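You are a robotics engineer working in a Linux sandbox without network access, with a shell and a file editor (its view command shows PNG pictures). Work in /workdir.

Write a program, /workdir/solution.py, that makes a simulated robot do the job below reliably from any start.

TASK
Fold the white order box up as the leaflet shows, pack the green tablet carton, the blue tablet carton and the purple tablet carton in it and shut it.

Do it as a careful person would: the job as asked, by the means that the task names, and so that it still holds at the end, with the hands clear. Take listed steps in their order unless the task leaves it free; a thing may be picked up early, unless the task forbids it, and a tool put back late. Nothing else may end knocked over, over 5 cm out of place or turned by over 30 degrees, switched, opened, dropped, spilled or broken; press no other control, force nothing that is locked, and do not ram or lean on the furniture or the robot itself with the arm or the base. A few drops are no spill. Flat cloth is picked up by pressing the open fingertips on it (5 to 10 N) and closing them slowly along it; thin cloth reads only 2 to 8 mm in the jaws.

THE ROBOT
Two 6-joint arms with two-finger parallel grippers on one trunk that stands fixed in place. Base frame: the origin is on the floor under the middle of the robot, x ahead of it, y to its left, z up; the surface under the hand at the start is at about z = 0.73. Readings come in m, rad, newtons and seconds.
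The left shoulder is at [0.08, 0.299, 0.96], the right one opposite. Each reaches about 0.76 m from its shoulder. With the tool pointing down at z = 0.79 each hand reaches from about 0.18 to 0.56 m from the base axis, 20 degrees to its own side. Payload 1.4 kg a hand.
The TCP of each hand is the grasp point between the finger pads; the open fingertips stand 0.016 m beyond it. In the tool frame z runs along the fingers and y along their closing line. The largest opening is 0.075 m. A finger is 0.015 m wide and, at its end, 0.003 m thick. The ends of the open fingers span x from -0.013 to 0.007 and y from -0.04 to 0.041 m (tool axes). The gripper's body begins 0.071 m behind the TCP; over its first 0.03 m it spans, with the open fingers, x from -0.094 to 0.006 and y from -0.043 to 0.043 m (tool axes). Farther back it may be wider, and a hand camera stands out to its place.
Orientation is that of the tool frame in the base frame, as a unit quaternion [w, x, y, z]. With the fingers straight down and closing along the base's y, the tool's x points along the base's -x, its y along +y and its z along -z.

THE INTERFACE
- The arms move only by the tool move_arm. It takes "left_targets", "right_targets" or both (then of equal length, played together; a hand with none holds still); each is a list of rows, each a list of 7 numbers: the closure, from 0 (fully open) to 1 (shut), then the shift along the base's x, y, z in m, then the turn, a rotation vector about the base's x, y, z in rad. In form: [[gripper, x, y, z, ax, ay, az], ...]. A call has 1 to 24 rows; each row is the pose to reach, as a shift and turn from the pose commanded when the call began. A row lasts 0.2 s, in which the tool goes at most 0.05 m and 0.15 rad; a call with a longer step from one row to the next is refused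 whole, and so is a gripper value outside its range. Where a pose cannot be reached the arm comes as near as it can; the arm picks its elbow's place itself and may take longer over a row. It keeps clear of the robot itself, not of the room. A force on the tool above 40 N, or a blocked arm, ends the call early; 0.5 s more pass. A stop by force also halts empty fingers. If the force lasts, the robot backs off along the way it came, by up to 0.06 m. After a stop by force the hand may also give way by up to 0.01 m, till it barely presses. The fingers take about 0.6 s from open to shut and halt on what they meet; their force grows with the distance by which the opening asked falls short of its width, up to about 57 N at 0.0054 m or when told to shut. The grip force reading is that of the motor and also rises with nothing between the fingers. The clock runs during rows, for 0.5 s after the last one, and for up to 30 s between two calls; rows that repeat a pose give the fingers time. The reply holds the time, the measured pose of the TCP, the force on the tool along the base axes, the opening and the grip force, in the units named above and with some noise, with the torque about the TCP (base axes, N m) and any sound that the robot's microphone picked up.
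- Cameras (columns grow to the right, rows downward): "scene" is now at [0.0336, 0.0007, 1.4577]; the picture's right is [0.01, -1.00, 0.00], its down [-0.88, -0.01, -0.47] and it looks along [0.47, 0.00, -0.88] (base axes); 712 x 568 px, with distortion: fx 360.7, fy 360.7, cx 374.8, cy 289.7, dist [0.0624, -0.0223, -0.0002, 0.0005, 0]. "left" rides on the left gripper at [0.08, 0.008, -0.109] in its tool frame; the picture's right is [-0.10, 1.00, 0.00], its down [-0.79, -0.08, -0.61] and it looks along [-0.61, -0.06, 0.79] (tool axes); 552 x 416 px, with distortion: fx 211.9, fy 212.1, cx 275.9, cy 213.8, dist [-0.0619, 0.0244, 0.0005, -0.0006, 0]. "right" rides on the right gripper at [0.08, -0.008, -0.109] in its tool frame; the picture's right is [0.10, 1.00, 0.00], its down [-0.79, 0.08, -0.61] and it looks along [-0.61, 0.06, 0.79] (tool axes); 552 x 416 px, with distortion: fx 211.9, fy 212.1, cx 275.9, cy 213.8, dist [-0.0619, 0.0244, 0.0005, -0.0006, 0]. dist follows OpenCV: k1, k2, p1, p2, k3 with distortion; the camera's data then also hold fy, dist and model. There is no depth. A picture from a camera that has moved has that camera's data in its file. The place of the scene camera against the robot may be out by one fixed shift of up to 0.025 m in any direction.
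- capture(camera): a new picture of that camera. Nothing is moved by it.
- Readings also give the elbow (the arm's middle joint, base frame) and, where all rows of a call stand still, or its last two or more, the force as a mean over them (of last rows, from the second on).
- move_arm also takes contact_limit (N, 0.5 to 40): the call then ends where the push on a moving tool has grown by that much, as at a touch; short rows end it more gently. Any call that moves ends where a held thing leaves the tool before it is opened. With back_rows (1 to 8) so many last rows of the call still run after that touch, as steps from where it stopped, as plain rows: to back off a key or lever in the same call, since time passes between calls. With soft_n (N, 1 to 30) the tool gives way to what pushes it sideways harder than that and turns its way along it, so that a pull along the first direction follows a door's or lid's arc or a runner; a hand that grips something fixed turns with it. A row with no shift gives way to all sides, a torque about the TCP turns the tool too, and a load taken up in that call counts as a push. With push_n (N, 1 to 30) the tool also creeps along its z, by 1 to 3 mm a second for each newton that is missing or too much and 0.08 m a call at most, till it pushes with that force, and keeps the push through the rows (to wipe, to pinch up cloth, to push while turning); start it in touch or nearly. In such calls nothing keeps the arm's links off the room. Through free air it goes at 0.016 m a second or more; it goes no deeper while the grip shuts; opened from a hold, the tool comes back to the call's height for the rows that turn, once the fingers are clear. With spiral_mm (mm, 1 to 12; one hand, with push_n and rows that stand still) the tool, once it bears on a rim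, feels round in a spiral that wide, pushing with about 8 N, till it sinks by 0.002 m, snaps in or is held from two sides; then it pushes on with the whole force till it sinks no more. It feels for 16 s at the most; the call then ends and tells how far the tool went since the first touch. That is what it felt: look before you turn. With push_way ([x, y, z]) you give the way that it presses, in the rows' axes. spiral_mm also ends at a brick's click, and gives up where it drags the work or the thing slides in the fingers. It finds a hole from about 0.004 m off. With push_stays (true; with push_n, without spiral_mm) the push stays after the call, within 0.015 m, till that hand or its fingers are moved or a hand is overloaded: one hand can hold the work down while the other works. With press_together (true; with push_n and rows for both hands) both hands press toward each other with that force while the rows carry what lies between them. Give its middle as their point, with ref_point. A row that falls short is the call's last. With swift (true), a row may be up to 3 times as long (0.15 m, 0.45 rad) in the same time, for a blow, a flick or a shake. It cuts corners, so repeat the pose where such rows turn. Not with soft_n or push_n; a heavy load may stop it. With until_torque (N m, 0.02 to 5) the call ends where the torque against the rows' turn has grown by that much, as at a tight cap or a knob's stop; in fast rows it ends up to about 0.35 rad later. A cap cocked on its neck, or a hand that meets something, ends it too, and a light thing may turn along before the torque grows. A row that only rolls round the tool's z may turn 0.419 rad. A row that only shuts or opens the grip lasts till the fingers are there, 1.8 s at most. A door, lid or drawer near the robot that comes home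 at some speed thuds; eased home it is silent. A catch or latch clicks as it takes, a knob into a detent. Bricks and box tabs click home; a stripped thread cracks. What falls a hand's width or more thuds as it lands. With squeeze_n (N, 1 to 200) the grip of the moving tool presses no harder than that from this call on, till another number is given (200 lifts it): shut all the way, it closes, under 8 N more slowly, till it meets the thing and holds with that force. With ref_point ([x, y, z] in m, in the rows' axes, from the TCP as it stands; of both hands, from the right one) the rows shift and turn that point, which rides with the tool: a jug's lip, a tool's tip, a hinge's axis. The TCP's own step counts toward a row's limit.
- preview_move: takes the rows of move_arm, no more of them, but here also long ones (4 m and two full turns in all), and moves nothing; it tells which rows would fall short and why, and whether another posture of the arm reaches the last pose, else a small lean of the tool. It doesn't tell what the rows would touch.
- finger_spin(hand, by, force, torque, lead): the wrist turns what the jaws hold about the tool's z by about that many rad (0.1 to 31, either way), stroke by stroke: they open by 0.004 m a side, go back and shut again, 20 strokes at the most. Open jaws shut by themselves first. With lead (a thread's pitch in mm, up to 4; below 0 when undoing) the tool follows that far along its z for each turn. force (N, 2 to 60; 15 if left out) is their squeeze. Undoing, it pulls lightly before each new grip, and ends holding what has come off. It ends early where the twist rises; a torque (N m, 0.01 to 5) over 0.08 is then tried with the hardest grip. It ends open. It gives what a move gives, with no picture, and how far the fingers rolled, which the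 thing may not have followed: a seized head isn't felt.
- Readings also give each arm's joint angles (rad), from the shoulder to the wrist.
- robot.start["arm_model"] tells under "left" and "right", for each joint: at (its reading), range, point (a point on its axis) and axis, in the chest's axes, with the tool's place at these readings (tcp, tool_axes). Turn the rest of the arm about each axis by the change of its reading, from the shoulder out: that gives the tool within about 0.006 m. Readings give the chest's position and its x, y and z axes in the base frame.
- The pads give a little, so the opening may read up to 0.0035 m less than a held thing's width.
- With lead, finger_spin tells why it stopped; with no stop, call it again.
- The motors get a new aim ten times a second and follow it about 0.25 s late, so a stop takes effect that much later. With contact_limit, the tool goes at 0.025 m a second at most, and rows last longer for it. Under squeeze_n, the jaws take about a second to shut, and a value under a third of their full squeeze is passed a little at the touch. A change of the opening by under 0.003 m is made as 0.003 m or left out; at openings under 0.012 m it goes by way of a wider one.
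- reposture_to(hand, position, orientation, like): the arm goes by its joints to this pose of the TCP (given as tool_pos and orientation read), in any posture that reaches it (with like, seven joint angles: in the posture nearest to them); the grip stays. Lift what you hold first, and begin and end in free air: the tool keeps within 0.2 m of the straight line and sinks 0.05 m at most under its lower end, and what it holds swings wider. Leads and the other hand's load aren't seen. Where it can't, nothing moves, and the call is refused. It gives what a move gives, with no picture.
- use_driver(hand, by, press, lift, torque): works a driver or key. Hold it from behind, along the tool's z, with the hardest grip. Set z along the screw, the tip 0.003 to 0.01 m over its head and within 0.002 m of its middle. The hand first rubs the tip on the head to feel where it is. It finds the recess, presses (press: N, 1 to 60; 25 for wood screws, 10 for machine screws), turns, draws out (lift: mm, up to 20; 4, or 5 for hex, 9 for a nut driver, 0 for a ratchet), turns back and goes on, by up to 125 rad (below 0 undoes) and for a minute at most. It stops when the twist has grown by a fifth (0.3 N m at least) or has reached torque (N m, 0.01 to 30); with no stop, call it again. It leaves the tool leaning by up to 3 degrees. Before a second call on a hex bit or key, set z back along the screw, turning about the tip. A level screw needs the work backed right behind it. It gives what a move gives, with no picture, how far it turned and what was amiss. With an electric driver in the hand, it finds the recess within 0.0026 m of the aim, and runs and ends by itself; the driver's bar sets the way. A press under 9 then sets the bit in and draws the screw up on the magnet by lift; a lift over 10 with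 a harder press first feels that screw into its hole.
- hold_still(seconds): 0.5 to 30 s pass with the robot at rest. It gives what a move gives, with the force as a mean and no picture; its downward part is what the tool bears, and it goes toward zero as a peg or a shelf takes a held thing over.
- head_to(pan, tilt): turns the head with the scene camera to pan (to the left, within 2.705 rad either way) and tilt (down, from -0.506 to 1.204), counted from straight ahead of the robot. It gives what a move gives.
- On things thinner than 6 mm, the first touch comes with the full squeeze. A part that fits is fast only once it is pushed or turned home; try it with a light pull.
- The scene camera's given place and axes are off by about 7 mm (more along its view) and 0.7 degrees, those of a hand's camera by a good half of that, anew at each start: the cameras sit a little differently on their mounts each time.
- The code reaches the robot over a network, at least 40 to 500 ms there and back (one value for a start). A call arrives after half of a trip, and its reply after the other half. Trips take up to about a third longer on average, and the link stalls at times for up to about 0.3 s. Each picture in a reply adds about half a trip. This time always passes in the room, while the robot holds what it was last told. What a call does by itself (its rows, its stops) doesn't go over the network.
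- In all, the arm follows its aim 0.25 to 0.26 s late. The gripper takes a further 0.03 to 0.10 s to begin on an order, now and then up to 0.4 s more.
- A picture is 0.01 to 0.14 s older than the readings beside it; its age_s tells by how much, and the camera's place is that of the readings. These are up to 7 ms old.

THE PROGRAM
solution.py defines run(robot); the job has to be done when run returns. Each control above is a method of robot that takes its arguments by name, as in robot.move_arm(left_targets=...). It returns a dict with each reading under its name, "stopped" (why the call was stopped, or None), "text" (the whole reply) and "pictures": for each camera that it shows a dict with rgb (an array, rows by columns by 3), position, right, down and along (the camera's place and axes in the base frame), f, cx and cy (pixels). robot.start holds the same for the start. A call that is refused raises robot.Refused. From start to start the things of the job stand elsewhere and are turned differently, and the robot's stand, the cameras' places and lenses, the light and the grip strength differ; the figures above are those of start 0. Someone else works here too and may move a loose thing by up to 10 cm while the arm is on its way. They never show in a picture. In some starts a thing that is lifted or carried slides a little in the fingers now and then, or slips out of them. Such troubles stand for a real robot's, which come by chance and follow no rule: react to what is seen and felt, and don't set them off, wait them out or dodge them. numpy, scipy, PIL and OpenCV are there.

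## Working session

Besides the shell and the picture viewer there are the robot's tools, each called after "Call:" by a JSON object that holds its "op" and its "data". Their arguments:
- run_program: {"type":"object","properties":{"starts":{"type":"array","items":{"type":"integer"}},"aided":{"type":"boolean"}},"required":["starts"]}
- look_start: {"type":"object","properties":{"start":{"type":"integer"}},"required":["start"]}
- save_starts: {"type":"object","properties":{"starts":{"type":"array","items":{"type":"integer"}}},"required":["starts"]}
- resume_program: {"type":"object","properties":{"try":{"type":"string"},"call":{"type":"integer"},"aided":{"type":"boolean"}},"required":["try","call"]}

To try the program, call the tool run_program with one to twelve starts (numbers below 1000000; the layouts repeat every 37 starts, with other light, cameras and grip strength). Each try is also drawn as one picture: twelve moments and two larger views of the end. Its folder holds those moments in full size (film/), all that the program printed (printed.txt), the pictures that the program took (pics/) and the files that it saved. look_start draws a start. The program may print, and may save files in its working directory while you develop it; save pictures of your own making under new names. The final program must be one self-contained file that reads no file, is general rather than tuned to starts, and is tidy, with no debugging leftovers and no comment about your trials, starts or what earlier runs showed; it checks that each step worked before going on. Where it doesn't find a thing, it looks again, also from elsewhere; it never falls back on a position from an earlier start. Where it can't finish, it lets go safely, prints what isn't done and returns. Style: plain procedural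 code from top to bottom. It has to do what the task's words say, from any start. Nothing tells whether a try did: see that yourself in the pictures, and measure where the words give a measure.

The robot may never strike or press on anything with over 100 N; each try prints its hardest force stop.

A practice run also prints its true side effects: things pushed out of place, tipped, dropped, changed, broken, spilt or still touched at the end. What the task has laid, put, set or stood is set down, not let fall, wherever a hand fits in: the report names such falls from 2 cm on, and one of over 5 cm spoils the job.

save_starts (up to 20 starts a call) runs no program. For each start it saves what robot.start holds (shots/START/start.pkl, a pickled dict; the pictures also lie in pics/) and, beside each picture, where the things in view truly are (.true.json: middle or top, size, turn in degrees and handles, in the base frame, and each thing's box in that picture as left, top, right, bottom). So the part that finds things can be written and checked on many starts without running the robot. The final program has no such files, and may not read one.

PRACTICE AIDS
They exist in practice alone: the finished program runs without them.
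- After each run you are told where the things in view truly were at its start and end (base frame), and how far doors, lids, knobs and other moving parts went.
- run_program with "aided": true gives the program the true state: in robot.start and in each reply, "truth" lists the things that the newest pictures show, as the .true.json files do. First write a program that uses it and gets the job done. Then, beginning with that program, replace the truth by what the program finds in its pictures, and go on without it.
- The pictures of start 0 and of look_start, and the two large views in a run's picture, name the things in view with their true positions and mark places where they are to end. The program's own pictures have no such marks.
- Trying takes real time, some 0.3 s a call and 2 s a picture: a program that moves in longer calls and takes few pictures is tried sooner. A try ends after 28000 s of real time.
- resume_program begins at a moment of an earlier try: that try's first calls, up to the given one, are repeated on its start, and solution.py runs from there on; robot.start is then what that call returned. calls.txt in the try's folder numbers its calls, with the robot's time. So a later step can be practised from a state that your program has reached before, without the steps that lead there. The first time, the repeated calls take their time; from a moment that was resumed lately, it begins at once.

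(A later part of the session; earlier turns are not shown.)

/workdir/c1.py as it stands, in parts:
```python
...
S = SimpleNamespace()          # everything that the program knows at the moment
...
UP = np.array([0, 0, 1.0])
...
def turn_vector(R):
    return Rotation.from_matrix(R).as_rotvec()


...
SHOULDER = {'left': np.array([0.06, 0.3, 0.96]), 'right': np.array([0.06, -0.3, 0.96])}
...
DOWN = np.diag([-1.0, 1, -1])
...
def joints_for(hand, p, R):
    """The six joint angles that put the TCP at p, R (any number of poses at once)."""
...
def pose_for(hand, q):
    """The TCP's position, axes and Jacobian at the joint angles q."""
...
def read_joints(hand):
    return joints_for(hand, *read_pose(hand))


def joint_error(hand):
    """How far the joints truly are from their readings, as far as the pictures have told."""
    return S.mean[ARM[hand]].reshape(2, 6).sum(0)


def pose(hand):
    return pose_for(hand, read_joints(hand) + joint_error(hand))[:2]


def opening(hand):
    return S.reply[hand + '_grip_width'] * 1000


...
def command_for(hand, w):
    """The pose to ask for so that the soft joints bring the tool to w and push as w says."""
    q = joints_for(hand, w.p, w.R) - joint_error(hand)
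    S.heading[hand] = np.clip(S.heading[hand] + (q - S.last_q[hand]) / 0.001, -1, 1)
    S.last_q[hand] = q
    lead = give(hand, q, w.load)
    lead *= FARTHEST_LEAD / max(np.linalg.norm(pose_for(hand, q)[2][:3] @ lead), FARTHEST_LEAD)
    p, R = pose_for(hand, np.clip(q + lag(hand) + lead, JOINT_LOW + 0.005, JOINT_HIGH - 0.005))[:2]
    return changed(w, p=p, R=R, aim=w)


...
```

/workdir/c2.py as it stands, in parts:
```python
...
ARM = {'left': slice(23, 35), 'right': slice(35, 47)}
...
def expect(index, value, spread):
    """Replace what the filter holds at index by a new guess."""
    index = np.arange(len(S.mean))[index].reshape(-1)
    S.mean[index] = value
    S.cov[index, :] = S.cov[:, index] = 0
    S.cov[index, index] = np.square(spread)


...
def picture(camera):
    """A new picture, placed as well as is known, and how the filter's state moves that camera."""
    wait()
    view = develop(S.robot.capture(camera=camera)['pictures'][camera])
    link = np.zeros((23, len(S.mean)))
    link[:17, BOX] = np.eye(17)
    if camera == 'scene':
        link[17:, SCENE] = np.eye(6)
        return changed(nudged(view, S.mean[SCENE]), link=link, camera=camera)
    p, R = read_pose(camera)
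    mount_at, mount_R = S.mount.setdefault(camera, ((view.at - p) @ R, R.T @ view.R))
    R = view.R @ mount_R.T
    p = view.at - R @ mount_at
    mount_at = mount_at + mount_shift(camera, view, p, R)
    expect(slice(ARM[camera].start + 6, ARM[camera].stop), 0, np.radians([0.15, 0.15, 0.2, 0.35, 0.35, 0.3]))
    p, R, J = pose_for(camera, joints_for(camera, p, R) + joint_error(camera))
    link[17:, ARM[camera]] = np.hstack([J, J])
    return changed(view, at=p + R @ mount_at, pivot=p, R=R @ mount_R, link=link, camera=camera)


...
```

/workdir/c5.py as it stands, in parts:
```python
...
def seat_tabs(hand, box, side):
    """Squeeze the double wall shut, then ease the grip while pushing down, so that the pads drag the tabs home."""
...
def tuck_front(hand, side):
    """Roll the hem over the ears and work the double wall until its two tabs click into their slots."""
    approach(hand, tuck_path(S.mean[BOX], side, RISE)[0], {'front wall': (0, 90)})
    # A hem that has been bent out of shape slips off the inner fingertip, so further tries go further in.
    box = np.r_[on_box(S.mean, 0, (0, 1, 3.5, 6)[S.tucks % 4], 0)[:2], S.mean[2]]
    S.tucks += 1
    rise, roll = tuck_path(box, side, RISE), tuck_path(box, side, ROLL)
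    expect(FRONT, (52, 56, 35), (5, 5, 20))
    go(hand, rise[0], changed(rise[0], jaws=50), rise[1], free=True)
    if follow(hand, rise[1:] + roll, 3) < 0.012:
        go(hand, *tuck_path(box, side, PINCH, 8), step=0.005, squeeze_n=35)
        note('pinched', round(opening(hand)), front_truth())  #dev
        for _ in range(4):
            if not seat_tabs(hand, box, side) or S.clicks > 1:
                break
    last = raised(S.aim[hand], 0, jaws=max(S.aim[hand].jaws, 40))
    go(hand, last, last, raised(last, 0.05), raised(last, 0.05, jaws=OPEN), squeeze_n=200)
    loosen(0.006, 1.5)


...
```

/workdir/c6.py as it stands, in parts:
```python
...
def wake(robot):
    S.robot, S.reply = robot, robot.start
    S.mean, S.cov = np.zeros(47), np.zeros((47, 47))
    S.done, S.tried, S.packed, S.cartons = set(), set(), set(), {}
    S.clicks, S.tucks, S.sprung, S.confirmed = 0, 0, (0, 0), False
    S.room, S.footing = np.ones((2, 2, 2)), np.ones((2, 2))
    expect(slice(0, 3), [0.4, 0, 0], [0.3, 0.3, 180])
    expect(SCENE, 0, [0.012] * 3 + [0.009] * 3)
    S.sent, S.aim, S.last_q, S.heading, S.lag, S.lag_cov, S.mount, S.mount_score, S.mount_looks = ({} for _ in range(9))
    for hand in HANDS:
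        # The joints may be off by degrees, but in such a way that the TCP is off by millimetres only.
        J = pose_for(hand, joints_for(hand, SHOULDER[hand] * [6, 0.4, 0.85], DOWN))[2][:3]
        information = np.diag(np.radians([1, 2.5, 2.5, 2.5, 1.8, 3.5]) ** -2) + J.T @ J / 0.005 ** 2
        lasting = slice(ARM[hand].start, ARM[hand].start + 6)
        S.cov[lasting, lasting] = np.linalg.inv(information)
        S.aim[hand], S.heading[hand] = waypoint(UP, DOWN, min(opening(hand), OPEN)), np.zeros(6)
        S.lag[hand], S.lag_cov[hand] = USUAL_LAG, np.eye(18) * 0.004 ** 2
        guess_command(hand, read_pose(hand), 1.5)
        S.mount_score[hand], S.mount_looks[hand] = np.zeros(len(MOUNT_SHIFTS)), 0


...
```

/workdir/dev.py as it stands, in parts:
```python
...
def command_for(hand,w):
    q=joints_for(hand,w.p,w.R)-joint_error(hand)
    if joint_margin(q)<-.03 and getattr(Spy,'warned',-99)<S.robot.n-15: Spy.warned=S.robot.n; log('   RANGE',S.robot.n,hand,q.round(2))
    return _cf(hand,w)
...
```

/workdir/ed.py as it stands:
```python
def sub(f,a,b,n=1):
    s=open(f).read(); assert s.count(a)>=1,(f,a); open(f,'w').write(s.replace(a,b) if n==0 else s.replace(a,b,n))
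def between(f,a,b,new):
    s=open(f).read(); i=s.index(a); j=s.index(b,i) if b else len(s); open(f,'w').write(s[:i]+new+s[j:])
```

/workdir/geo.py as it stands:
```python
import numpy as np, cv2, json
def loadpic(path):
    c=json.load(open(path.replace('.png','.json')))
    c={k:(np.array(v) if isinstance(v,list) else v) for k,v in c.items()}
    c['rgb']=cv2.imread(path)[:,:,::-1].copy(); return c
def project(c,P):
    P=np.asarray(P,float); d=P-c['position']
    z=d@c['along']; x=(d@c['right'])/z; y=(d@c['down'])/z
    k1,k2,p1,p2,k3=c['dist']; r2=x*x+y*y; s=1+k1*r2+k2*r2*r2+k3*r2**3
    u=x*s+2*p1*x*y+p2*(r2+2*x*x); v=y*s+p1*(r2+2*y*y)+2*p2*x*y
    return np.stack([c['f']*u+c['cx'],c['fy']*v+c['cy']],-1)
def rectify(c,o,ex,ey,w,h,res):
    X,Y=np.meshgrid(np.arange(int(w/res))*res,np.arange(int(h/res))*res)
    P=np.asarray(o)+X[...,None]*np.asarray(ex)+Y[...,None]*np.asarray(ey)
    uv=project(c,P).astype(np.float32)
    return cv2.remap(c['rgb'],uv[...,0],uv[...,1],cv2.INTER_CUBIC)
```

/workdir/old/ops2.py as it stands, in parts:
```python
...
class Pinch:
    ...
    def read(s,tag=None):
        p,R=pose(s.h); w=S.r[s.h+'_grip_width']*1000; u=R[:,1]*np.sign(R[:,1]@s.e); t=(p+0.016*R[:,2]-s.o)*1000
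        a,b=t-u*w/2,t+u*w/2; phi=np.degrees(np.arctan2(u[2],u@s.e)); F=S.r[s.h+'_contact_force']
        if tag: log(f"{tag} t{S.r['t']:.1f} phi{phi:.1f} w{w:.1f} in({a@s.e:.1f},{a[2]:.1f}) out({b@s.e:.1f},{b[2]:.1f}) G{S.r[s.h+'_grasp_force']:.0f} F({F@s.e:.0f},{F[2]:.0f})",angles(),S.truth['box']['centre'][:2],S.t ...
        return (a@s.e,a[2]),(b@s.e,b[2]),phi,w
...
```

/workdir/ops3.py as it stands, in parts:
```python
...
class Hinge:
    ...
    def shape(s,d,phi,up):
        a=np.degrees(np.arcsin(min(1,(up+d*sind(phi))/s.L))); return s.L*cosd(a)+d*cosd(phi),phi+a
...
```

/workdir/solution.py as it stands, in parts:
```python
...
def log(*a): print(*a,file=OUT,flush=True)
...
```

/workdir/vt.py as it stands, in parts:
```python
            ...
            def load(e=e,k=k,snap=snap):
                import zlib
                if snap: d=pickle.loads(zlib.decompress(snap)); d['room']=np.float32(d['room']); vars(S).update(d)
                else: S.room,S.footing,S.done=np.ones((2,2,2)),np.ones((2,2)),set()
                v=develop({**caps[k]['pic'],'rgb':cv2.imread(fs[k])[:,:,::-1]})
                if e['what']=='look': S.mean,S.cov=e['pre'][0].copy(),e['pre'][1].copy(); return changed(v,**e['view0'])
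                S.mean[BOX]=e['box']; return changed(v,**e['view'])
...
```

```bash
cd /workdir && grep -h -A1 "pinched" runs/0[678]*/log.txt | grep -v '^--' | paste - - | awk '{print $2, $7}' | sort -n | uniq -c | awk '{printf "%s:%s(%s) ", $2,$3,$1}' | head -c 2500; echo; cat > tcam2.py <<'E'
from vt import *
D=pickle.load(open('camdata.pkl','rb')); print(len(D))
groups={}
for d in D: groups.setdefault((d['run'],d['hand']),[]).append(d)
def feats(model,h,q):
    p,R,J=pose_for(h,q); F=[J]; pr=list(np.radians([1,2.5,2.5,2.5,1.8,3.5]))
    c=R@np.array([-.03,0,-.11]); g=(J[:3]+np.cross(J[3:],c[:,None],axis=0))[2]
    if 'c' in model: F.append(np.eye(6)[:,:3]); pr+=[.005]*3
    if 't' in model: F.append(np.vstack([R,np.zeros((3,3))])); pr+=[.004]*3
    if 'r' in model: F.append(np.vstack([np.zeros((3,3)),R])); pr+=[.03]*3
    if 'm' in model: F.append(np.vstack([np.cross(R,(-R@np.array([.08,0,-.109]))[:,None],axis=0),R])); pr+=[.008]*3
    if 'g' in model: F.append(J*g); pr+=[.001,.05,.05,.3,.3,.3]
    if 's' in model: F.append(J*(q-[0,.7,1.7,.8,0,0])); pr+=[.015]*6
    if 'b' in model: F.append(np.vstack([np.cross(np.eye(3)[:,:2],(p-SHOULDER[h])[:,None],axis=0),np.eye(3)[:,:2]])); pr+=[.01]*2
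    return np.hstack(F),np.array(pr)
for model in ['','c','t','r','m','g','s','b','ct','cm','tm','tr','ts','tg','tb','ctm','ctmb','ctmbs','ctrgsb']:
    res=[]; X=[]
    for (r,h),ds in groups.items():
        if len(ds)<20: continue
        A=[];Y=[]
        for d in ds:
            F,pr=feats(model,h,d['q']); A.append(F); Y.append(np.r_[d['p']-d['read'][0],turn_vector(d['R']@d['read'][1].T)])
        A=np.array(A);Y=np.array(Y); W=1/np.array([.0015]*3+[.008]*3)
        for k in range(4):
            te=(np.arange(len(ds))*4//len(ds))==k
            a=(A[~te]*W[:,None]).reshape(-1,len(pr)); y=(Y[~te]*W).ravel(); x=np.linalg.solve(a.T@a/3+np.diag(pr**-2),a.T@y/3); res+=list(Y[te]-A[te]@x)
        X.append(x)
    res=np.array(res)*1000; print('%-7s'%model,np.sqrt((res**2).mean(0)).round(1),'param rms',(np.sqrt((np.array(X)**2).mean(0))*1000).round().astype(int))
E
python3 tcam2.py
```

```text
11:0.0(1) 14:8.7(1) 15:0.0(1) 16:14.9(1) 16:15.6(1) 16:8.3(2) 16:8.6(1) 16:8.7(1) 17:0.0(1) 17:11(1) 17:12.6(1) 17:13.0(1) 17:13.1(1) 17:14.4(1) 17:14.8(1) 17:15.1(2) 17:15.2(1) 17:16(1) 17:8.3(2) 17:8.4(4) 17:8.5(3) 17:8.6(1) 17:8.7(3) 18:11(1) 18:11.1(1) 18:11.4(1) 18:11.5(1) 18:12.9(1) 18:13.4(1) 18:13.6(2) 18:16.1(1) 18:8.3(6) 18:8.4(10) 18:8.5(8) 18:8.6(7) 19:12.5(1) 19:12.6(1) 19:13.1(1) 19:14(2) 19:14.3(1) 19:15(1) 19:16(1) 19:17(1) 19:8.3(2) 19:8.4(3) 19:8.5(2) 19:8.6(2) 19:8.7(1) 19:8.8(1) 20:12(1) 20:12.1(1) 20:8.3(2) 20:8.4(6) 20:8.5(2) 20:8.6(3) 21:9(1) 22:16(2) 23:15(1) 24:0(1) 24:14(3) 24:15(1) 25:8.3(1) 26:12(1) 26:14(1) 26:16(1) 26:8.3(1) 27:0(1) 27:14(2) 27:16(1) 27:26.7(1) 27:5(1) 27:8.3(1) 27:9(1) 28:13(1) 28:14(1) 28:19(1) 28:4(1) 29:14(1) 29:21(1) 29:9(1) 30:16(2) 30:17(1) 30:19(1) 31:0.0(1) 31:25(1) 32:20.9(1) 33:21.6(1) 34:22.4(1) 35:35.5(1) 35:35.8(2) 36:35.2(1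) 36:35.5(1) 36:35.8(2) 36:36.2(2) 36:37(1) 37:36.8(2) 37:37(1) 37:37.1(1) 38:37.4(1) 
1494
        [2.2 3.1 1.9 8.7 8.9 6.6] param rms [13 27 42 53 19 37]
c       [1.6 1.9 1.6 8.6 8.4 6.6] param rms [ 6  8 14 40 19 35  9  2  2]
t       [2.4 3.  1.8 8.6 8.8 6.6] param rms [14 27 44 56 19 37  1  1  2]
r       [2.2 3.  1.9 8.9 8.4 6.7] param rms [14 26 39 50 19 32  4  6 19]
m       [2.2 3.  1.9 8.8 8.4 6.7] param rms [14 26 41 51 19 36  3  6  6]
g       [1.8 2.9 1.6 8.1 7.9 6.6] param rms [ 13  42  36  53  19  37   0  42  52 171 276  57]
s       [1.7 2.1 1.6 8.4 8.5 7.9] param rms [ 9 30 44 55 19 37 16  6 12  8  7  3]
b       [2.  2.7 1.8 7.9 8.8 6.6] param rms [13 41 41 52 22 36  6 17]
ct      [1.6 1.8 1.6 8.6 8.4 6.6] param rms [ 6  9 17 41 19 35  8  2  2  1  1  1]
cm      [1.5 1.7 1.5 8.6 7.7 6.7] param rms [ 6  7 14 40 19 35  9  2  2  3  5  5]
tm      [2.3 3.  1.8 8.6 8.4 6.6] param rms [13 25 42 53 19 36  1  1  2  4  5  1]
tr      [2.3 3.  1.8 8.8 8.4 6.7] param rms [13 25 41 53 19 30  1  1  2  4  6  7]
ts      [1.7 2.  1.6 8.4 8.5 7.8] param rms [ 8 31 46 56 19 37  1  1  1 17  6 13  8  6  3]
tg      [1.9 2.9 1.6 8.  7.8 6.6] param rms [ 14  44  36  53  19  37   1   1   2   0  45  51 178 220  62]
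tb      [2.2 2.7 1.7 7.8 8.7 6.6] param rms [13 39 43 55 22 37  1  1  2  7 17]
ctm     [1.5 1.8 1.5 8.5 7.8 6.6] param rms [ 6  8 16 40 18 35  8  2  1  1  1  1  4  4  1]
ctmb    [1.5 1.6 1.4 7.1 7.3 6.6] param rms [ 6 14 13 39 21 34  8  2  2  1  1  1  4  4  1  3 14]
ctmbs   [1.3 1.5 1.4 7.  6.9 6.8] param rms [ 6 13 17 40 21 35  7  2  2  1  1  1  4  4  1  7  4  8  5  5  2  3 12]
ctrgsb  [1.3 1.5 1.4 7.  6.6 6.8] param rms [  6  13  15  39  20  28   7   2   1   1   1   1   4   4   7   0  12  13 143  65  35   7   4   6   4   5   2   3  11]
```

```bash
cd /workdir && cat > tcam3.py <<'E'
exec(open('tcam2.py').read().split("for model in")[0])
X=[];H=[]
for (r,h),ds in groups.items():
    if len(ds)<20: continue
    A=[];Y=[]
    for d in ds:
        F,pr=feats('cm',h,d['q']); A.append(F); Y.append(np.r_[d['p']-d['read'][0],turn_vector(d['R']@d['read'][1].T)])
    pr[6:9]=.02; pr[:6]=[.01,.015,.02,.05,.03,.05]
    A=np.array(A);Y=np.array(Y); W=1/np.array([.0015]*3+[.008]*3); a=(A*W[:,None]).reshape(-1,len(pr)); y=(Y*W).ravel(); x=np.linalg.solve(a.T@a/3+np.diag(pr**-2),a.T@y/3)
    X.append(x); H.append(h); print(r[4:],h[0],(x*1000).round().astype(int))
X=np.array(X)
for i in range(3):
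    k=np.linalg.lstsq(np.c_[X[:,:6],np.ones(len(X))],X[:,6+i],rcond=None)[0]; print('xyz'[i],k.round(3),(X[:,6+i].std()*1000).round(1),((X[:,6+i]-np.c_[X[:,:6],np.ones(len(X))]@k).std()*1000).round(1))
print(pose_for('left',joints_for('left',np.array([.38,.3,.85]),DOWN))[2][:3].round(3))
print('mean',(X.mean(0)*1000).round(),'sd',(X.std(0)*1000).round())
E
python3 tcam3.py
```

```text
1494
start136 l [ -8  -2  20 -38 -12 -11  -1   1   2   6  -6  -7]
start137 r [ -2  -4  14  -8 -11  45   2  -3  -1   2  -9   0]
start138 l [  3   4   8 -36   3 -10  -5   0   2  -2  -4  -1]
start138 r [  1 -13   4 -21 -13   5  -5  -3  -4   1  -6   5]
start139 l [  3   5   3   5  32 -39   4   5   0   1  -3   0]
start139 r [  0   6  -7 -11  22  14  -5   1  -1  -3 -11   3]
start140 r [  5   2  25  51  -1 -64  20   0   1  -6  -7   4]
start141 r [ -2  -1   7 -22  -9  -7  -2   0  -1   2  -4  -4]
start142 r [ -2  -3  16 -66 -12 -28 -10   0   3  -2  -7  -3]
start143 l [ 12   0  13 -26  35  43  -1   0   1   3  -6  -4]
start143 r [ -3  -4   5  -3  -6 -42   0   2  -2  -6  -9   6]
start144 l [ 7  2  6  4 20  8  4  2  0 -1  2  6]
start145 l [ -7   2  16   3 -20 -10   7   0   1  -1  -3   4]
start145 r [-5  9  0 41  5 52 10  0  1  7 -3 -4]
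start146 l [ -8  -7  13 -40 -22 -18  -5   1  -1   2  -6   3]
start147 l [-1 -4 10 19 -3  7  8  0 -1  4 -4 -4]
start147 r [ -5  -6  18  33 -47 -14  14  -6  -1  -2  -1   1]
start148 l [ 7  2 17 -8  8 40  5 -2  2 -4 -1  6]
start148 r [  5   9  -1 -71   2  50 -12  -3   4   0   2  -1]
start149 l [ 9 -4  9 22 -6 40  8 -5 -4 -4 -2 12]
start149 r [  4  -1  19 -45   0  16  -3  -1   2  -1  -4  -5]
start150 l [ -8  -3   0 -60 -23  32 -13  -1   0  -2  -4   3]
start151 l [ -5   4  -5  -5 -16 -29  -2   1   0  -5  -3  -1]
start151 r [  2  -5   8  30 -15   7  10  -3  -3   3  -6  -5]
start152 l [  0   1  11 -30   2   0  -3   1   2   3  -6  -5]
start153 l [  8   7  -3 -79  42 -25 -18   6   2  -4  -9  -3]
start154 l [ 2  2 14 28 38 80 13  5 -1 -1 -5  8]
start154 r [ -3   3   4  40   6 -16  11   2  -1   1  -8   2]
start155 r [ 1  3  2 40 15 31 11  1 -1  3 -6 -1]
start156 r [   1    0    6 -116    1  -51  -25    1    4    2   -7    1]
start157 r [ -5   9   6  -4 -14  31   2  -3   3  -3   0   5]
start158 r [ -1   3  10 -37 -12 -55  -3   0   3  -3   0  -1]
start159 l [  0  -2  11  20  -7 -10   9   0   0  -5   0   6]
start159 r [ 4  5 11 -8  4 41  4 -2  2  0 -3 -4]
x [ 0.041  0.154  0.351  0.228 -0.013  0.003  0.   ] 9.5 0.7
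y [-0.339 -0.039  0.019 -0.004  0.169 -0.029 -0.   ] 2.4 0.6
z [-0.015  0.338  0.133 -0.036 -0.011 -0.003 -0.001] 2.0 0.5
[[-0.    -0.11  -0.347 -0.24   0.     0.   ]
 [ 0.32   0.     0.     0.    -0.166  0.044]
 [ 0.    -0.3   -0.184  0.044 -0.     0.   ]]
mean [  0.   1.   9. -12.  -0.   3.   1.  -0.   0.  -0.  -4.   1.] sd [ 5.  5.  7. 38. 19. 34.  9.  2.  2.  3.  3.  4.]
```

```bash
cd /workdir && cat > tcam4.py <<'E'
exec(open('tcam2.py').read().split("def feats")[0])
for (r,h),ds in groups.items():
    L=pickle.load(open(f'runs/{r}/log.pkl','rb')); hd=np.zeros(6); last=None; at={}
    for e in L:
        if 'left_tool_pos' in e:
            S.reply=e; q=read_joints(h)
            if last is not None: hd=np.clip(hd+(q-last)/.006,-1,1)
            last=q; at[e['call']]=hd
        elif 'call' in e: at.setdefault(e['call'],hd)
    for d in ds: d['hd']=at[d['call']]
def feats(model,h,d,home):
    q=d['q']; p,R,J=pose_for(h,q); F=[J-np.vstack([home,np.zeros((3,6))])]; pr=[.006,.006,.012,.04,.025,.04]; G=[np.zeros((6,0))]
    c=R@np.array([-.03,0,-.11]); g=(J[:3]+np.cross(J[3:],c[:,None],axis=0))[2]
    M=np.vstack([np.cross(R,(-R@np.array([.08,0,-.109]))[:,None],axis=0),R])
    if 'c' in model: F.append(np.eye(6)[:,:3]); pr+=[.002]*3
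    if 'm' in model: F.append(M); pr+=[.005]*3
    if 'h' in model: F.append(J*d['hd']); pr+=[.004]*6
    if 'H' in model: G.append(J*d['hd'])
    if 'G' in model: G.append(J*g)
    if 'N' in model: G.append(J*np.tanh(g/.004))
    if 'K' in model: G.append(J)
    if 'M' in model: G.append(M)
    if 'C' in model: G.append(np.eye(6)[:,:3])
    return np.hstack(F),np.array(pr),np.hstack(G)
W=1/np.array([.0015]*3+[.008]*3)
def ev(model,hp):
    home=pose_for('left',joints_for('left',np.array(hp),DOWN))[2][:3]; res=[]; P=[]
    for (r,h),ds in groups.items():
        if len(ds)<20: continue
        f=[feats(model,h,d,home) for d in ds]
        P.append((np.array([x[0] for x in f]),f[0][1],np.array([x[2] for x in f]),np.array([np.r_[d['p']-d['read'][0],turn_vector(d['R']@d['read'][1].T)] for d in ds])))
    n=P[0][2].shape[2]; N=np.eye(n)*1e-3; b=np.zeros(n)
    for A,pr,G,Y in P:
        a=(A*W[:,None]).reshape(-1,len(pr)); g=(G*W[:,None]).reshape(len(a),n); y=(Y*W).ravel(); Q=np.eye(len(a))-a@np.linalg.solve(a.T@a+3*np.diag(pr**-2),a.T); N+=g.T@Q@g; b+=g.T@Q@y
    k=np.linalg.solve(N,b)
    for A,pr,G,Y in P:
        Y=Y-G@k
        for i in range(4):
            te=(np.arange(len(Y))*4//len(Y))==i; a=(A[~te]*W[:,None]).reshape(-1,len(pr)); y=(Y[~te]*W).ravel(); x=np.linalg.solve(a.T@a/3+np.diag(pr**-2),a.T@y/3); res+=list(Y[te]-A[te]@x)
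    print('%-6s'%model,hp,np.sqrt(((np.array(res)*1000)**2).mean(0)).round(2),(k*1000).round(1))
for hp in ([.38,.3,.85],[.40,.3,.81],[.36,.3,.81],[.44,.3,.81]): ev('',hp)
for m in ['c','m','h','H','G','N','K','M','C','GH','GHm','GHMm','NHGm']: ev(m,[.40,.3,.81])
E
python3 tcam4.py
```

```text
1494
       [0.38, 0.3, 0.85] [1.58 1.92 2.12 8.4  9.12 6.67] []
       [0.4, 0.3, 0.81] [1.57 1.86 2.09 8.44 8.88 6.66] []
       [0.36, 0.3, 0.81] [1.58 1.87 1.81 8.41 8.88 6.66] []
       [0.44, 0.3, 0.81] [1.55 1.86 2.21 8.48 8.9  6.66] []
c      [0.4, 0.3, 0.81] [1.49 1.86 1.53 8.55 8.45 6.63] []
m      [0.4, 0.3, 0.81] [1.54 1.8  2.16 8.23 8.5  6.68] []
h      [0.4, 0.3, 0.81] [1.51 1.71 2.02 8.53 8.81 6.57] []
H      [0.4, 0.3, 0.81] [1.5  1.68 2.   8.37 8.73 6.5 ] [-2.3 -1.  -1.8 -2.2 -0.6 -1.4]
G      [0.4, 0.3, 0.81] [1.38 1.76 1.53 8.07 8.24 6.64] [   0.   -13.    10.1 -175.7 -147.2 -792.1]
N      [0.4, 0.3, 0.81] [1.39 1.74 1.51 8.25 8.28 6.76] [ 0.  -4.6  2.  -4.  -2.6 -7.8]
K      [0.4, 0.3, 0.81] [1.52 1.83 1.55 8.6  8.51 6.63] [  0.5  -3.9  11.7 -18.3   0.8   3.4]
M      [0.4, 0.3, 0.81] [1.5  1.78 2.19 8.35 8.7  6.72] [-0.6 -2.3  0.6]
C      [0.4, 0.3, 0.81] [1.48 1.86 1.54 8.51 8.74 6.64] [ 0.8  0.1 -1.5]
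GH     [0.4, 0.3, 0.81] [1.25 1.58 1.48 8.09 8.14 6.51] [  -2.4   -1.    -1.1   -1.2   -0.1   -1.5    0.   -13.2   12.9 -178.9 -149.9 -797.8]
GHm    [0.4, 0.3, 0.81] [1.24 1.53 1.46 8.06 7.64 6.44] [   -2.4    -0.9    -1.     -1.1    -0.5    -1.4     0.    -15.7    12.6  -138.5   -18.8 -1011.3]
GHMm   [0.4, 0.3, 0.81] [1.22 1.51 1.46 8.27 7.58 6.43] [   -2.4    -0.9    -0.9    -1.1    -0.7    -1.3     0.    -17.1    12.9  -113.5    55.7 -1130.3    -0.8    -5.5     0.4]
NHGm   [0.4, 0.3, 0.81] [1.18 1.46 1.48 7.98 7.12 6.44] [   -2.3    -1.     -0.5    -1.1    -0.5    -1.3     0.    -15.7   -75.2    33.9   -36.8 -1104.6     0.      1.2    17.8    -2.7    -1.1     2.3]
```

```bash
cd /workdir && grep -n "joint_error" c?.py dev.py mock.py | cut -c1-170 && python3 - <<'E'
from ed import *
between('c1.py','def pose(hand):','def opening(','''# For all the errors of the joints, the TCP is read right at a middling pose, but for a little droop.
TRIM = pose_for('left', joints_for('left', np.array([0.38, 0.3, 0.82]), DOWN))[2][:3]


def trim(hand):
    return TRIM @ S.mean[ARM[hand]][:6] + 0.0015 * UP


def true_pose(hand, q):
    """The TCP's position, axes and Jacobian when the joints read q."""
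    p, R, J = pose_for(hand, q + joint_error(hand))
    return p - trim(hand), R, J


def pose(hand):
    return true_pose(hand, read_joints(hand))[:2]


''')
sub('c1.py','q = joints_for(hand, w.p, w.R) - joint_error(hand)','q = joints_for(hand, w.p + trim(hand), w.R) - joint_error(hand)')
sub('dev.py','q=joints_for(hand,w.p,w.R)-joint_error(hand)','q=joints_for(hand,w.p+trim(hand),w.R)-joint_error(hand)')
sub('c2.py','''    p, R, J = pose_for(camera, joints_for(camera, p, R) + joint_error(camera))
    link[17:, ARM[camera]] = np.hstack([J, J])
''','''    p, R, J = true_pose(camera, joints_for(camera, p, R))
    link[17:, ARM[camera]] = np.hstack([J - np.vstack([TRIM, 0 * TRIM]), J])
''')
between('c6.py','        # The joints may be off by degrees','        S.aim[hand], S.heading[hand]','''        expect(slice(ARM[hand].start, ARM[hand].start + 6), 0, [0.007, 0.008, 0.012, 0.045, 0.03, 0.05])
''')
sub('c5.py','''        for _ in range(4):
            if not seat_tabs(hand, box, side) or S.clicks > 1:
                break
''','''        rolled_in = opening(hand) < 34.5           # else the jaws hold the inner wall edge to edge
        for _ in range(4 * rolled_in):
            if not seat_tabs(hand, box, side) or S.clicks > 1:
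                break
''')
E
python3 mk.py 8 2100 && python3 mock.py 058_start39 -1 | tail -3;  python3 mock.py 058_start45 -1 | tail -3; cat sm.sh
```

```text
c1.py:154:def joint_error(hand):
c1.py:160:    return pose_for(hand, read_joints(hand) + joint_error(hand))[:2]
c1.py:209:    q = joints_for(hand, w.p, w.R) - joint_error(hand)
c2.py:203:    p, R, J = pose_for(camera, joints_for(camera, p, R) + joint_error(camera))
dev.py:38:    q=joints_for(hand,w.p,w.R)-joint_error(hand)
058_start39 ok 0 warn 8 legs 390 calls 872 s cpu 14

058_start45 ok 0 warn 8 legs 374 calls 835 s cpu 13

#!/bin/bash
# sm.sh RUN : one line per start + lid notes
for d in runs/$1_start*; do echo "## ${d#runs/} $(grep MARK $d/log.txt | awk '{printf "%s ",$7}') $(grep -E '^END' $d/log.txt | sed -E 's/Rs[0-9]+ Ls.*fw/fw/') $(grep -E '^Error' $d/log.txt | sed -E 's/.*(Stuck|Keyb)/\1/' | cut -c1-70)"; [ -n "$2" ] && { grep 'MARK 7' $d/log.txt | grep -oE 'Rw.*' | tr '\n' '|'; awk '/MARK 7/{on=1} on' $d/log.txt | grep -E "^ +(over|hinge|ready|bent|steered|stop|down|pressed|bands|!!)" | head -$2 | sed -E 's/^ *//; s/  */ /g; s/\. / /g; s/\.\]/]/; s/\[ /[/; s/ lid/\//; s/ fl/\//; s/bw//' | cut -c1-60 | tr '\n' '|'; echo; }; done
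```

Call:
{"op": "run_program", "data": {"starts": [160,161,162,163,164,165,166,167,168,169,170,171], "aided": true}}

```text
start 160: the program ran to its end; ended at 1164 s after 699 calls; force stops 0; side effects: none; picture: runs/086_start160/film.png
truly, at the start (base frame, m): white order box middle [0.389, 0.05, 0.731], turned -115.0 degrees; green tablet carton middle [0.354, 0.259, 0.738], turned 77.0 degrees; white order box inside top [0.39, 0.049, 0.733], turned -115.0 degrees; blue tablet carton middle [0.561, 0.239, 0.738], turned 109.0 degrees; purple tablet carton middle [0.525, -0.199, 0.738], turned -86.0 degrees; white order box right side middle [0.343, -0.047, 0.731], turned to 0.0 degrees (shut 90.0, open 0.0); white order box right front ear middle [0.272, -0.013, 0.731], turned to -0.0 degrees (shut 90.0, open 0.0); white order box right back ear middle [0.412, -0.079, 0.731], turned to 0.0 degrees (shut 90.0, open 0.0); white order box front wall middle [0.319, 0.083, 0.731], turned to -0.0 degrees (shut 90.0, open 0.0); white order box inner wall middle [0.276, 0.103, 0.731], turned to -0.0 degrees (shut 90.0, open 0.0); white order box back wall middle [0.459, 0.017, 0.731], turned to -0.0 degrees (shut 90.0, open 0.0); white order box wall top middle [0.297, 0.093, 0.731], turned to -0.0 degrees (shut 90.0, open 0.0); white order box right lid wing middle [0.485, -0.103, 0.731], turned to 0.0 degrees (shut 90.0, open 0.0); white order box left front ear middle [0.363, 0.18, 0.731], turned to -0.0 degrees (shut 90.0, open 0.0); white order box left side middle [0.435, 0.147, 0.731], turned to 0.0 degrees (shut 90.0, open 0.0); white order box lid middle [0.524, -0.014, 0.731], turned to -0.0 degrees (shut 90.0, open 0.0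)
truly, at the end (base frame, m): white order box middle [0.378, 0.09, 0.731], turned -1.0 degrees; green tablet carton middle [0.379, 0.096, 0.741], turned 89.0 degrees; white order box inside top [0.378, 0.092, 0.733], turned -1.0 degrees; blue tablet carton middle [0.429, 0.094, 0.741], turned 90.0 degrees; purple tablet carton middle [0.325, 0.092, 0.741], turned 89.0 degrees; grooved post middle [0.443, -0.486, 0.794], turned -90.0 degrees; grooved post middle [0.443, -0.43, 0.794], turned -90.0 degrees; grooved post middle [0.443, -0.374, 0.794], turned -90.0 degrees; peg board middle [0.443, -0.43, 0.744], turned -90.0 degrees
truly, parts that move: white order box right side turns from 90 (shut) to 0 (open) degrees: 0 at the start, 0 to 146.7 on the way, 90.1 at the end; white order box right front ear turns from 90 (shut) to 0 (open) degrees: -0 at the start, -28.6 to 172 on the way, 89.5 at the end; white order box right back ear turns from 90 (shut) to 0 (open) degrees: 0 at the start, -28.6 to 166.1 on the way, 90.1 at the end; white order box front wall turns from 90 (shut) to 0 (open) degrees: -0 at the start, -0.2 to 90.7 on the way, 89.4 at the end; white order box inner wall turns from 90 (shut) to 0 (open) degrees: -0 at the start, -1.7 to 110.1 on the way, 95.3 at the end; white order box back wall turns from 90 (shut) to 0 (open) degrees: -0 at the start, -0.4 to 90.7 on the way, 87 at the end; white order box wall top turns from 90 (shut) to 0 (open) degrees: -0 at the start, -0 to 98.3 on the way, 84.9 at the end; white order box right lid wing turns from 90 (shut) to 0 (open) degrees: 0 at the start, 0 to 168.4 on the way, 93.3 at the end

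start 161: the program ran to its end; ended at 1384 s after 725 calls; force stops 0; side effects: none; picture: runs/086_start161/film.png
truly, at the start (base frame, m): white order box middle [0.382, 0.03, 0.731], turned 170.0 degrees; green tablet carton middle [0.351, 0.243, 0.738], turned 105.0 degrees; white order box inside top [0.381, 0.028, 0.733], turned 170.0 degrees; blue tablet carton middle [0.487, 0.234, 0.738], turned -141.0 degrees; purple tablet carton middle [0.524, -0.239, 0.738], turned -83.0 degrees; white order box back wall middle [0.368, -0.046, 0.731], turned to -0.0 degrees (shut 90.0, open 0.0); white order box lid middle [0.356, -0.117, 0.731], turned to -0.0 degrees (shut 90.0, open 0.0); white order box right back ear middle [0.263, -0.027, 0.731], turned to 0.0 degrees (shut 90.0, open 0.0); white order box right lid wing middle [0.26, -0.103, 0.731], turned to 0.0 degrees (shut 90.0, open 0.0); white order box inner wall middle [0.403, 0.152, 0.731], turned to 0.0 degrees (shut 90.0, open 0.0); white order box lid flap middle [0.344, -0.184, 0.731], turned to 0.0 degrees (shut 90.0, open 0.0); white order box right side middle [0.276, 0.048, 0.731], turned to 0.0 degrees (shut 90.0, open 0.0); white order box wall top middle [0.399, 0.129, 0.731], turned to -0.0 degrees (shut 90.0, open 0.0); white order box left lid wing middle [0.451, -0.136, 0.731], turned to 0.0 degrees (shut 90.0, open 0.0); white order box right front ear middle [0.29, 0.126, 0.731], turned to -0.0 degrees (shut 90.0, open 0.0); white order box left back ear middle [0.474, -0.064, 0.731], turned to 0.0 degrees (shut 90.0, open 0.0)
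truly, at the end (base frame, m): white order box middle [0.359, 0.052, 0.731], turned -1.0 degrees; green tablet carton middle [0.358, 0.061, 0.741], turned 88.0 degrees; white order box inside top [0.359, 0.054, 0.733], turned -1.0 degrees; blue tablet carton middle [0.306, 0.049, 0.741], turned 90.0 degrees; purple tablet carton middle [0.407, 0.051, 0.741], turned -91.0 degrees; grooved post middle [0.393, -0.536, 0.794], turned -90.0 degrees; grooved post middle [0.393, -0.48, 0.794], turned -90.0 degrees; grooved post middle [0.393, -0.424, 0.794], turned -90.0 degrees; peg board middle [0.393, -0.48, 0.744], turned -90.0 degrees; battery middle [0.503, -0.535, 0.755], turned -90.0 degrees; battery middle [0.503, -0.473, 0.755], turned -90.0 degrees
truly, parts that move: white order box back wall turns from 90 (shut) to 0 (open) degrees: -0 at the start, -0.3 to 90.7 on the way, 87.1 at the end; white order box lid turns from 90 (shut) to 0 (open) degrees: -0 at the start, -5 to 95.2 on the way, 95.2 at the end; white order box right back ear turns from 90 (shut) to 0 (open) degrees: 0 at the start, -27.9 to 172 on the way, 89.9 at the end; white order box right lid wing turns from 90 (shut) to 0 (open) degrees: 0 at the start, 0 to 168.6 on the way, 94.4 at the end; white order box inner wall turns from 90 (shut) to 0 (open) degrees: 0 at the start, -1.2 to 110.1 on the way, 93.9 at the end; white order box lid flap turns from 90 (shut) to 0 (open) degrees: 0 at the start, 0 to 112.5 on the way, 84.3 at the end; white order box right side turns from 90 (shut) to 0 (open) degrees: 0 at the start, 0 to 146.5 on the way, 89.9 at the end; white order box wall top turns from 90 (shut) to 0 (open) degrees: -0 at the start, -0 to 97.8 on the way, 85.1 at the end

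start 162: the program ran to its end; ended at 1391 s after 881 calls; force stops 0; side effects: none; picture: runs/086_start162/film.png
truly, at the start (base frame, m): white order box middle [0.49, 0.015, 0.731], turned -69.0 degrees; green tablet carton middle [0.393, 0.188, 0.738], turned -170.0 degrees; white order box inside top [0.491, 0.015, 0.733], turned -69.0 degrees; blue tablet carton middle [0.58, 0.232, 0.738], turned 163.0 degrees; purple tablet carton middle [0.48, -0.253, 0.738], turned 84.0 degrees; white order box inner wall middle [0.374, -0.031, 0.731], turned to 0.0 degrees (shut 90.0, open 0.0); white order box wall top middle [0.395, -0.022, 0.731], turned to -0.0 degrees (shut 90.0, open 0.0); white order box front wall middle [0.418, -0.014, 0.731], turned to -0.0 degrees (shut 90.0, open 0.0); white order box right front ear middle [0.455, -0.114, 0.731], turned to -0.0 degrees (shut 90.0, open 0.0); white order box left front ear middle [0.377, 0.085, 0.731], turned to -0.0 degrees (shut 90.0, open 0.0); white order box right side middle [0.529, -0.085, 0.731], turned to 0.0 degrees (shut 90.0, open 0.0); white order box left side middle [0.451, 0.114, 0.731], turned to 0.0 degrees (shut 90.0, open 0.0); white order box back wall middle [0.562, 0.043, 0.731], turned to -0.0 degrees (shut 90.0, open 0.0); white order box left back ear middle [0.522, 0.142, 0.731], turned to 0.0 degrees (shut 90.0, open 0.0); white order box right back ear middle [0.6, -0.057, 0.731], turned to 0.0 degrees (shut 90.0, open 0.0); white order box left lid wing middle [0.595, 0.16, 0.731], turned to 0.0 degrees (shut 90.0, open 0.0)
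truly, at the end (base frame, m): white order box middle [0.378, 0.075, 0.731], turned 3.0 degrees; green tablet carton middle [0.375, 0.078, 0.741], turned 93.0 degrees; white order box inside top [0.378, 0.076, 0.733], turned 3.0 degrees; blue tablet carton middle [0.326, 0.082, 0.741], turned 92.0 degrees; purple tablet carton middle [0.425, 0.081, 0.741], turned 93.0 degrees; grooved post middle [0.493, -0.48, 0.794], turned -90.0 degrees; grooved post middle [0.493, -0.536, 0.794], turned -90.0 degrees; grooved post middle [0.493, -0.424, 0.794], turned -90.0 degrees; peg board middle [0.493, -0.48, 0.744], turned -90.0 degrees
truly, parts that move: white order box inner wall turns from 90 (shut) to 0 (open) degrees: 0 at the start, -2.3 to 110.6 on the way, 88.1 at the end; white order box wall top turns from 90 (shut) to 0 (open) degrees: -0 at the start, -0 to 98.1 on the way, 91.4 at the end; white order box front wall turns from 90 (shut) to 0 (open) degrees: -0 at the start, -0.3 to 91.5 on the way, 89.3 at the end; white order box right front ear turns from 90 (shut) to 0 (open) degrees: -0 at the start, -23.5 to 172 on the way, 89.5 at the end; white order box left front ear turns from 90 (shut) to 0 (open) degrees: -0 at the start, -28 to 162.2 on the way, 89.5 at the end; white order box right side turns from 90 (shut) to 0 (open) degrees: 0 at the start, 0 to 144.3 on the way, 89.8 at the end; white order box left side turns from 90 (shut) to 0 (open) degrees: 0 at the start, 0 to 145.9 on the way, 89.8 at the end; white order box back wall turns from 90 (shut) to 0 (open) degrees: -0 at the start, -0.6 to 90.7 on the way, 87 at the end

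start 163: the program ran to its end; ended at 1066 s after 645 calls; force stops 0; side effects: none; picture: runs/086_start163/film.png
truly, at the start (base frame, m): white order box middle [0.378, -0.134, 0.731], turned -22.0 degrees; green tablet carton middle [0.292, 0.143, 0.738], turned 137.0 degrees; white order box inside top [0.378, -0.132, 0.733], turned -22.0 degrees; blue tablet carton middle [0.591, 0.115, 0.738], turned 101.0 degrees; purple tablet carton middle [0.437, -0.378, 0.738], turned -48.0 degrees; white order box front wall middle [0.349, -0.205, 0.731], turned to -0.0 degrees (shut 90.0, open 0.0); white order box wall top middle [0.34, -0.228, 0.731], turned to -0.0 degrees (shut 90.0, open 0.0); white order box inner wall middle [0.331, -0.249, 0.731], turned to 0.0 degrees (shut 90.0, open 0.0); white order box left lid wing middle [0.344, 0.043, 0.731], turned to 0.0 degrees (shut 90.0, open 0.0); white order box left back ear middle [0.307, -0.023, 0.731], turned to 0.0 degrees (shut 90.0, open 0.0); white order box left front ear middle [0.249, -0.167, 0.731], turned to -0.0 degrees (shut 90.0, open 0.0); white order box right front ear middle [0.448, -0.247, 0.731], turned to -0.0 degrees (shut 90.0, open 0.0); white order box left side middle [0.278, -0.094, 0.731], turned to 0.0 degrees (shut 90.0, open 0.0); white order box right side middle [0.477, -0.173, 0.731], turned to 0.0 degrees (shut 90.0, open 0.0); white order box back wall middle [0.406, -0.062, 0.731], turned to -0.0 degrees (shut 90.0, open 0.0); white order box lid middle [0.433, 0.005, 0.731], turned to -0.0 degrees (shut 90.0, open 0.0)
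truly, at the end (base frame, m): white order box middle [0.352, -0.053, 0.731], turned 179.0 degrees; green tablet carton middle [0.352, -0.053, 0.741], turned 90.0 degrees; white order box inside top [0.352, -0.055, 0.733], turned 179.0 degrees; blue tablet carton middle [0.401, -0.059, 0.741], turned 89.0 degrees; purple tablet carton middle [0.301, -0.052, 0.741], turned -92.0 degrees; grooved post middle [0.393, -0.53, 0.794], turned -90.0 degrees; grooved post middle [0.393, -0.474, 0.794], turned -90.0 degrees; grooved post middle [0.393, -0.586, 0.794], turned -90.0 degrees; peg board middle [0.393, -0.53, 0.744], turned -90.0 degrees; battery middle [0.503, -0.523, 0.755], turned -90.0 degrees
truly, parts that move: white order box front wall turns from 90 (shut) to 0 (open) degrees: -0 at the start, -0.7 to 90.2 on the way, 89.3 at the end; white order box wall top turns from 90 (shut) to 0 (open) degrees: -0 at the start, -0 to 98.2 on the way, 86.2 at the end; white order box inner wall turns from 90 (shut) to 0 (open) degrees: 0 at the start, -1.5 to 110.1 on the way, 93.9 at the end; white order box left lid wing turns from 90 (shut) to 0 (open) degrees: 0 at the start, 0 to 172 on the way, 95.8 at the end; white order box left back ear turns from 90 (shut) to 0 (open) degrees: 0 at the start, -26.5 to 172 on the way, 87.9 at the end; white order box left front ear turns from 90 (shut) to 0 (open) degrees: -0 at the start, -26.6 to 172 on the way, 89.5 at the end; white order box right front ear turns from 90 (shut) to 0 (open) degrees: -0 at the start, -21.8 to 172 on the way, 89.5 at the end; white order box left side turns from 90 (shut) to 0 (open) degrees: 0 at the start, 0 to 145.5 on the way, 89.7 at the end

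start 164: the program ran to its end; ended at 1253 s after 743 calls; force stops 0; side effects: none; picture: runs/086_start164/film.png
truly, at the start (base frame, m): white order box middle [0.458, -0.092, 0.731], turned -69.0 degrees; green tablet carton middle [0.464, 0.131, 0.738], turned -17.0 degrees; white order box inside top [0.459, -0.092, 0.733], turned -69.0 degrees; blue tablet carton middle [0.624, 0.129, 0.738], turned 54.0 degrees; purple tablet carton middle [0.531, -0.352, 0.738], turned 161.0 degrees; white order box inner wall middle [0.341, -0.136, 0.731], turned to 0.0 degrees (shut 90.0, open 0.0); white order box wall top middle [0.363, -0.128, 0.731], turned to -0.0 degrees (shut 90.0, open 0.0); white order box right front ear middle [0.422, -0.22, 0.731], turned to -0.0 degrees (shut 90.0, open 0.0); white order box front wall middle [0.385, -0.12, 0.731], turned to -0.0 degrees (shut 90.0, open 0.0); white order box right side middle [0.496, -0.192, 0.731], turned to 0.0 degrees (shut 90.0, open 0.0); white order box left front ear middle [0.346, -0.02, 0.731], turned to -0.0 degrees (shut 90.0, open 0.0); white order box left side middle [0.42, 0.008, 0.731], turned to 0.0 degrees (shut 90.0, open 0.0); white order box right back ear middle [0.567, -0.165, 0.731], turned to 0.0 degrees (shut 90.0, open 0.0); white order box back wall middle [0.53, -0.065, 0.731], turned to -0.0 degrees (shut 90.0, open 0.0); white order box left back ear middle [0.492, 0.035, 0.731], turned to 0.0 degrees (shut 90.0, open 0.0); white order box right lid wing middle [0.634, -0.129, 0.731], turned to 0.0 degrees (shut 90.0, open 0.0)
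truly, at the end (base frame, m): white order box middle [0.376, -0.068, 0.731], turned -179.0 degrees; green tablet carton middle [0.377, -0.073, 0.741], turned -89.0 degrees; white order box inside top [0.376, -0.07, 0.733], turned -179.0 degrees; blue tablet carton middle [0.428, -0.068, 0.741], turned -88.0 degrees; purple tablet carton middle [0.323, -0.078, 0.741], turned 91.0 degrees; grooved post middle [0.493, -0.524, 0.794], turned -90.0 degrees; grooved post middle [0.493, -0.58, 0.794], turned -90.0 degrees; grooved post middle [0.493, -0.636, 0.794], turned -90.0 degrees
truly, parts that move: white order box inner wall turns from 90 (shut) to 0 (open) degrees: 0 at the start, -1.9 to 111.8 on the way, 99.2 at the end; white order box wall top turns from 90 (shut) to 0 (open) degrees: -0 at the start, -0 to 99.8 on the way, 80.7 at the end; white order box right front ear turns from 90 (shut) to 0 (open) degrees: -0 at the start, -15.9 to 172 on the way, 89.5 at the end; white order box front wall turns from 90 (shut) to 0 (open) degrees: -0 at the start, -0.3 to 90.6 on the way, 89.4 at the end; white order box right side turns from 90 (shut) to 0 (open) degrees: 0 at the start, 0 to 141.5 on the way, 89.6 at the end; white order box left front ear turns from 90 (shut) to 0 (open) degrees: -0 at the start, -23.9 to 172 on the way, 89.5 at the end; white order box left side turns from 90 (shut) to 0 (open) degrees: 0 at the start, -0.1 to 144.5 on the way, 90.8 at the end; white order box right back ear turns from 90 (shut) to 0 (open) degrees: 0 at the start, -15.9 to 168.7 on the way, 89.3 at the end

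start 165: the program ran to its end; ended at 1257 s after 741 calls; force stops 0; side effects: none; picture: runs/086_start165/film.png
truly, at the start (base frame, m): white order box middle [0.432, 0.135, 0.731], turned 111.0 degrees; green tablet carton middle [0.259, 0.222, 0.738], turned 18.0 degrees; white order box inside top [0.43, 0.135, 0.733], turned 111.0 degrees; blue tablet carton middle [0.427, 0.326, 0.738], turned -137.0 degrees; purple tablet carton middle [0.383, -0.162, 0.738], turned -89.0 degrees; white order box left lid wing middle [0.326, -0.01, 0.731], turned to 0.0 degrees (shut 90.0, open 0.0); white order box right side middle [0.393, 0.235, 0.731], turned to 0.0 degrees (shut 90.0, open 0.0); white order box lid flap middle [0.23, 0.057, 0.731], turned to 0.0 degrees (shut 90.0, open 0.0); white order box lid middle [0.293, 0.081, 0.731], turned to -0.0 degrees (shut 90.0, open 0.0); white order box right front ear middle [0.467, 0.264, 0.731], turned to -0.0 degrees (shut 90.0, open 0.0); white order box right back ear middle [0.322, 0.207, 0.731], turned to 0.0 degrees (shut 90.0, open 0.0); white order box left back ear middle [0.399, 0.008, 0.731], turned to 0.0 degrees (shut 90.0, open 0.0); white order box back wall middle [0.36, 0.107, 0.731], turned to -0.0 degrees (shut 90.0, open 0.0); white order box right lid wing middle [0.255, 0.171, 0.731], turned to 0.0 degrees (shut 90.0, open 0.0); white order box left side middle [0.471, 0.036, 0.731], turned to 0.0 degrees (shut 90.0, open 0.0); white order box front wall middle [0.504, 0.164, 0.731], turned to -0.0 degrees (shut 90.0, open 0.0)
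truly, at the end (base frame, m): white order box middle [0.367, 0.084, 0.731], turned 2.0 degrees; green tablet carton middle [0.368, 0.087, 0.741], turned 92.0 degrees; white order box inside top [0.367, 0.086, 0.733], turned 2.0 degrees; blue tablet carton middle [0.418, 0.091, 0.741], turned -87.0 degrees; purple tablet carton middle [0.318, 0.089, 0.741], turned -90.0 degrees; grooved post middle [0.393, -0.436, 0.794], turned -90.0 degrees; grooved post middle [0.393, -0.38, 0.794], turned -90.0 degrees; grooved post middle [0.393, -0.324, 0.794], turned -90.0 degrees; peg board middle [0.393, -0.38, 0.744], turned -90.0 degrees
truly, parts that move: white order box left lid wing turns from 90 (shut) to 0 (open) degrees: 0 at the start, 0 to 169.1 on the way, 89.8 at the end; white order box right side turns from 90 (shut) to 0 (open) degrees: 0 at the start, 0 to 146.2 on the way, 89.6 at the end; white order box lid flap turns from 90 (shut) to 0 (open) degrees: 0 at the start, 0 to 103.7 on the way, 82.4 at the end; white order box lid turns from 90 (shut) to 0 (open) degrees: -0 at the start, -2.4 to 95.2 on the way, 95.2 at the end; white order box right front ear turns from 90 (shut) to 0 (open) degrees: -0 at the start, -27.9 to 171 on the way, 89.5 at the end; white order box right back ear turns from 90 (shut) to 0 (open) degrees: 0 at the start, -27.9 to 172 on the way, 90.2 at the end; white order box left back ear turns from 90 (shut) to 0 (open) degrees: 0 at the start, -20.1 to 172 on the way, 90.9 at the end; white order box back wall turns from 90 (shut) to 0 (open) degrees: -0 at the start, -0.5 to 90.8 on the way, 87.8 at the end

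start 166: the program ran to its end; ended at 1221 s after 705 calls; force stops 0; side effects: none; picture: runs/086_start166/film.png
truly, at the start (base frame, m): white order box middle [0.412, -0.106, 0.731], turned -68.0 degrees; green tablet carton middle [0.33, 0.171, 0.738], turned 90.0 degrees; white order box inside top [0.414, -0.105, 0.733], turned -68.0 degrees; blue tablet carton middle [0.63, 0.114, 0.738], turned 70.0 degrees; purple tablet carton middle [0.575, -0.28, 0.738], turned -159.0 degrees; white order box inner wall middle [0.297, -0.153, 0.731], turned to 0.0 degrees (shut 90.0, open 0.0); white order box wall top middle [0.318, -0.144, 0.731], turned to -0.0 degrees (shut 90.0, open 0.0); white order box front wall middle [0.34, -0.135, 0.731], turned to -0.0 degrees (shut 90.0, open 0.0); white order box left back ear middle [0.442, 0.022, 0.731], turned to 0.0 degrees (shut 90.0, open 0.0); white order box left side middle [0.371, -0.007, 0.731], turned to 0.0 degrees (shut 90.0, open 0.0); white order box right front ear middle [0.379, -0.235, 0.731], turned to -0.0 degrees (shut 90.0, open 0.0); white order box left front ear middle [0.298, -0.037, 0.731], turned to -0.0 degrees (shut 90.0, open 0.0); white order box left lid wing middle [0.516, 0.041, 0.731], turned to 0.0 degrees (shut 90.0, open 0.0); white order box right side middle [0.453, -0.205, 0.731], turned to 0.0 degrees (shut 90.0, open 0.0); white order box back wall middle [0.483, -0.077, 0.731], turned to -0.0 degrees (shut 90.0, open 0.0); white order box right back ear middle [0.523, -0.176, 0.731], turned to 0.0 degrees (shut 90.0, open 0.0)
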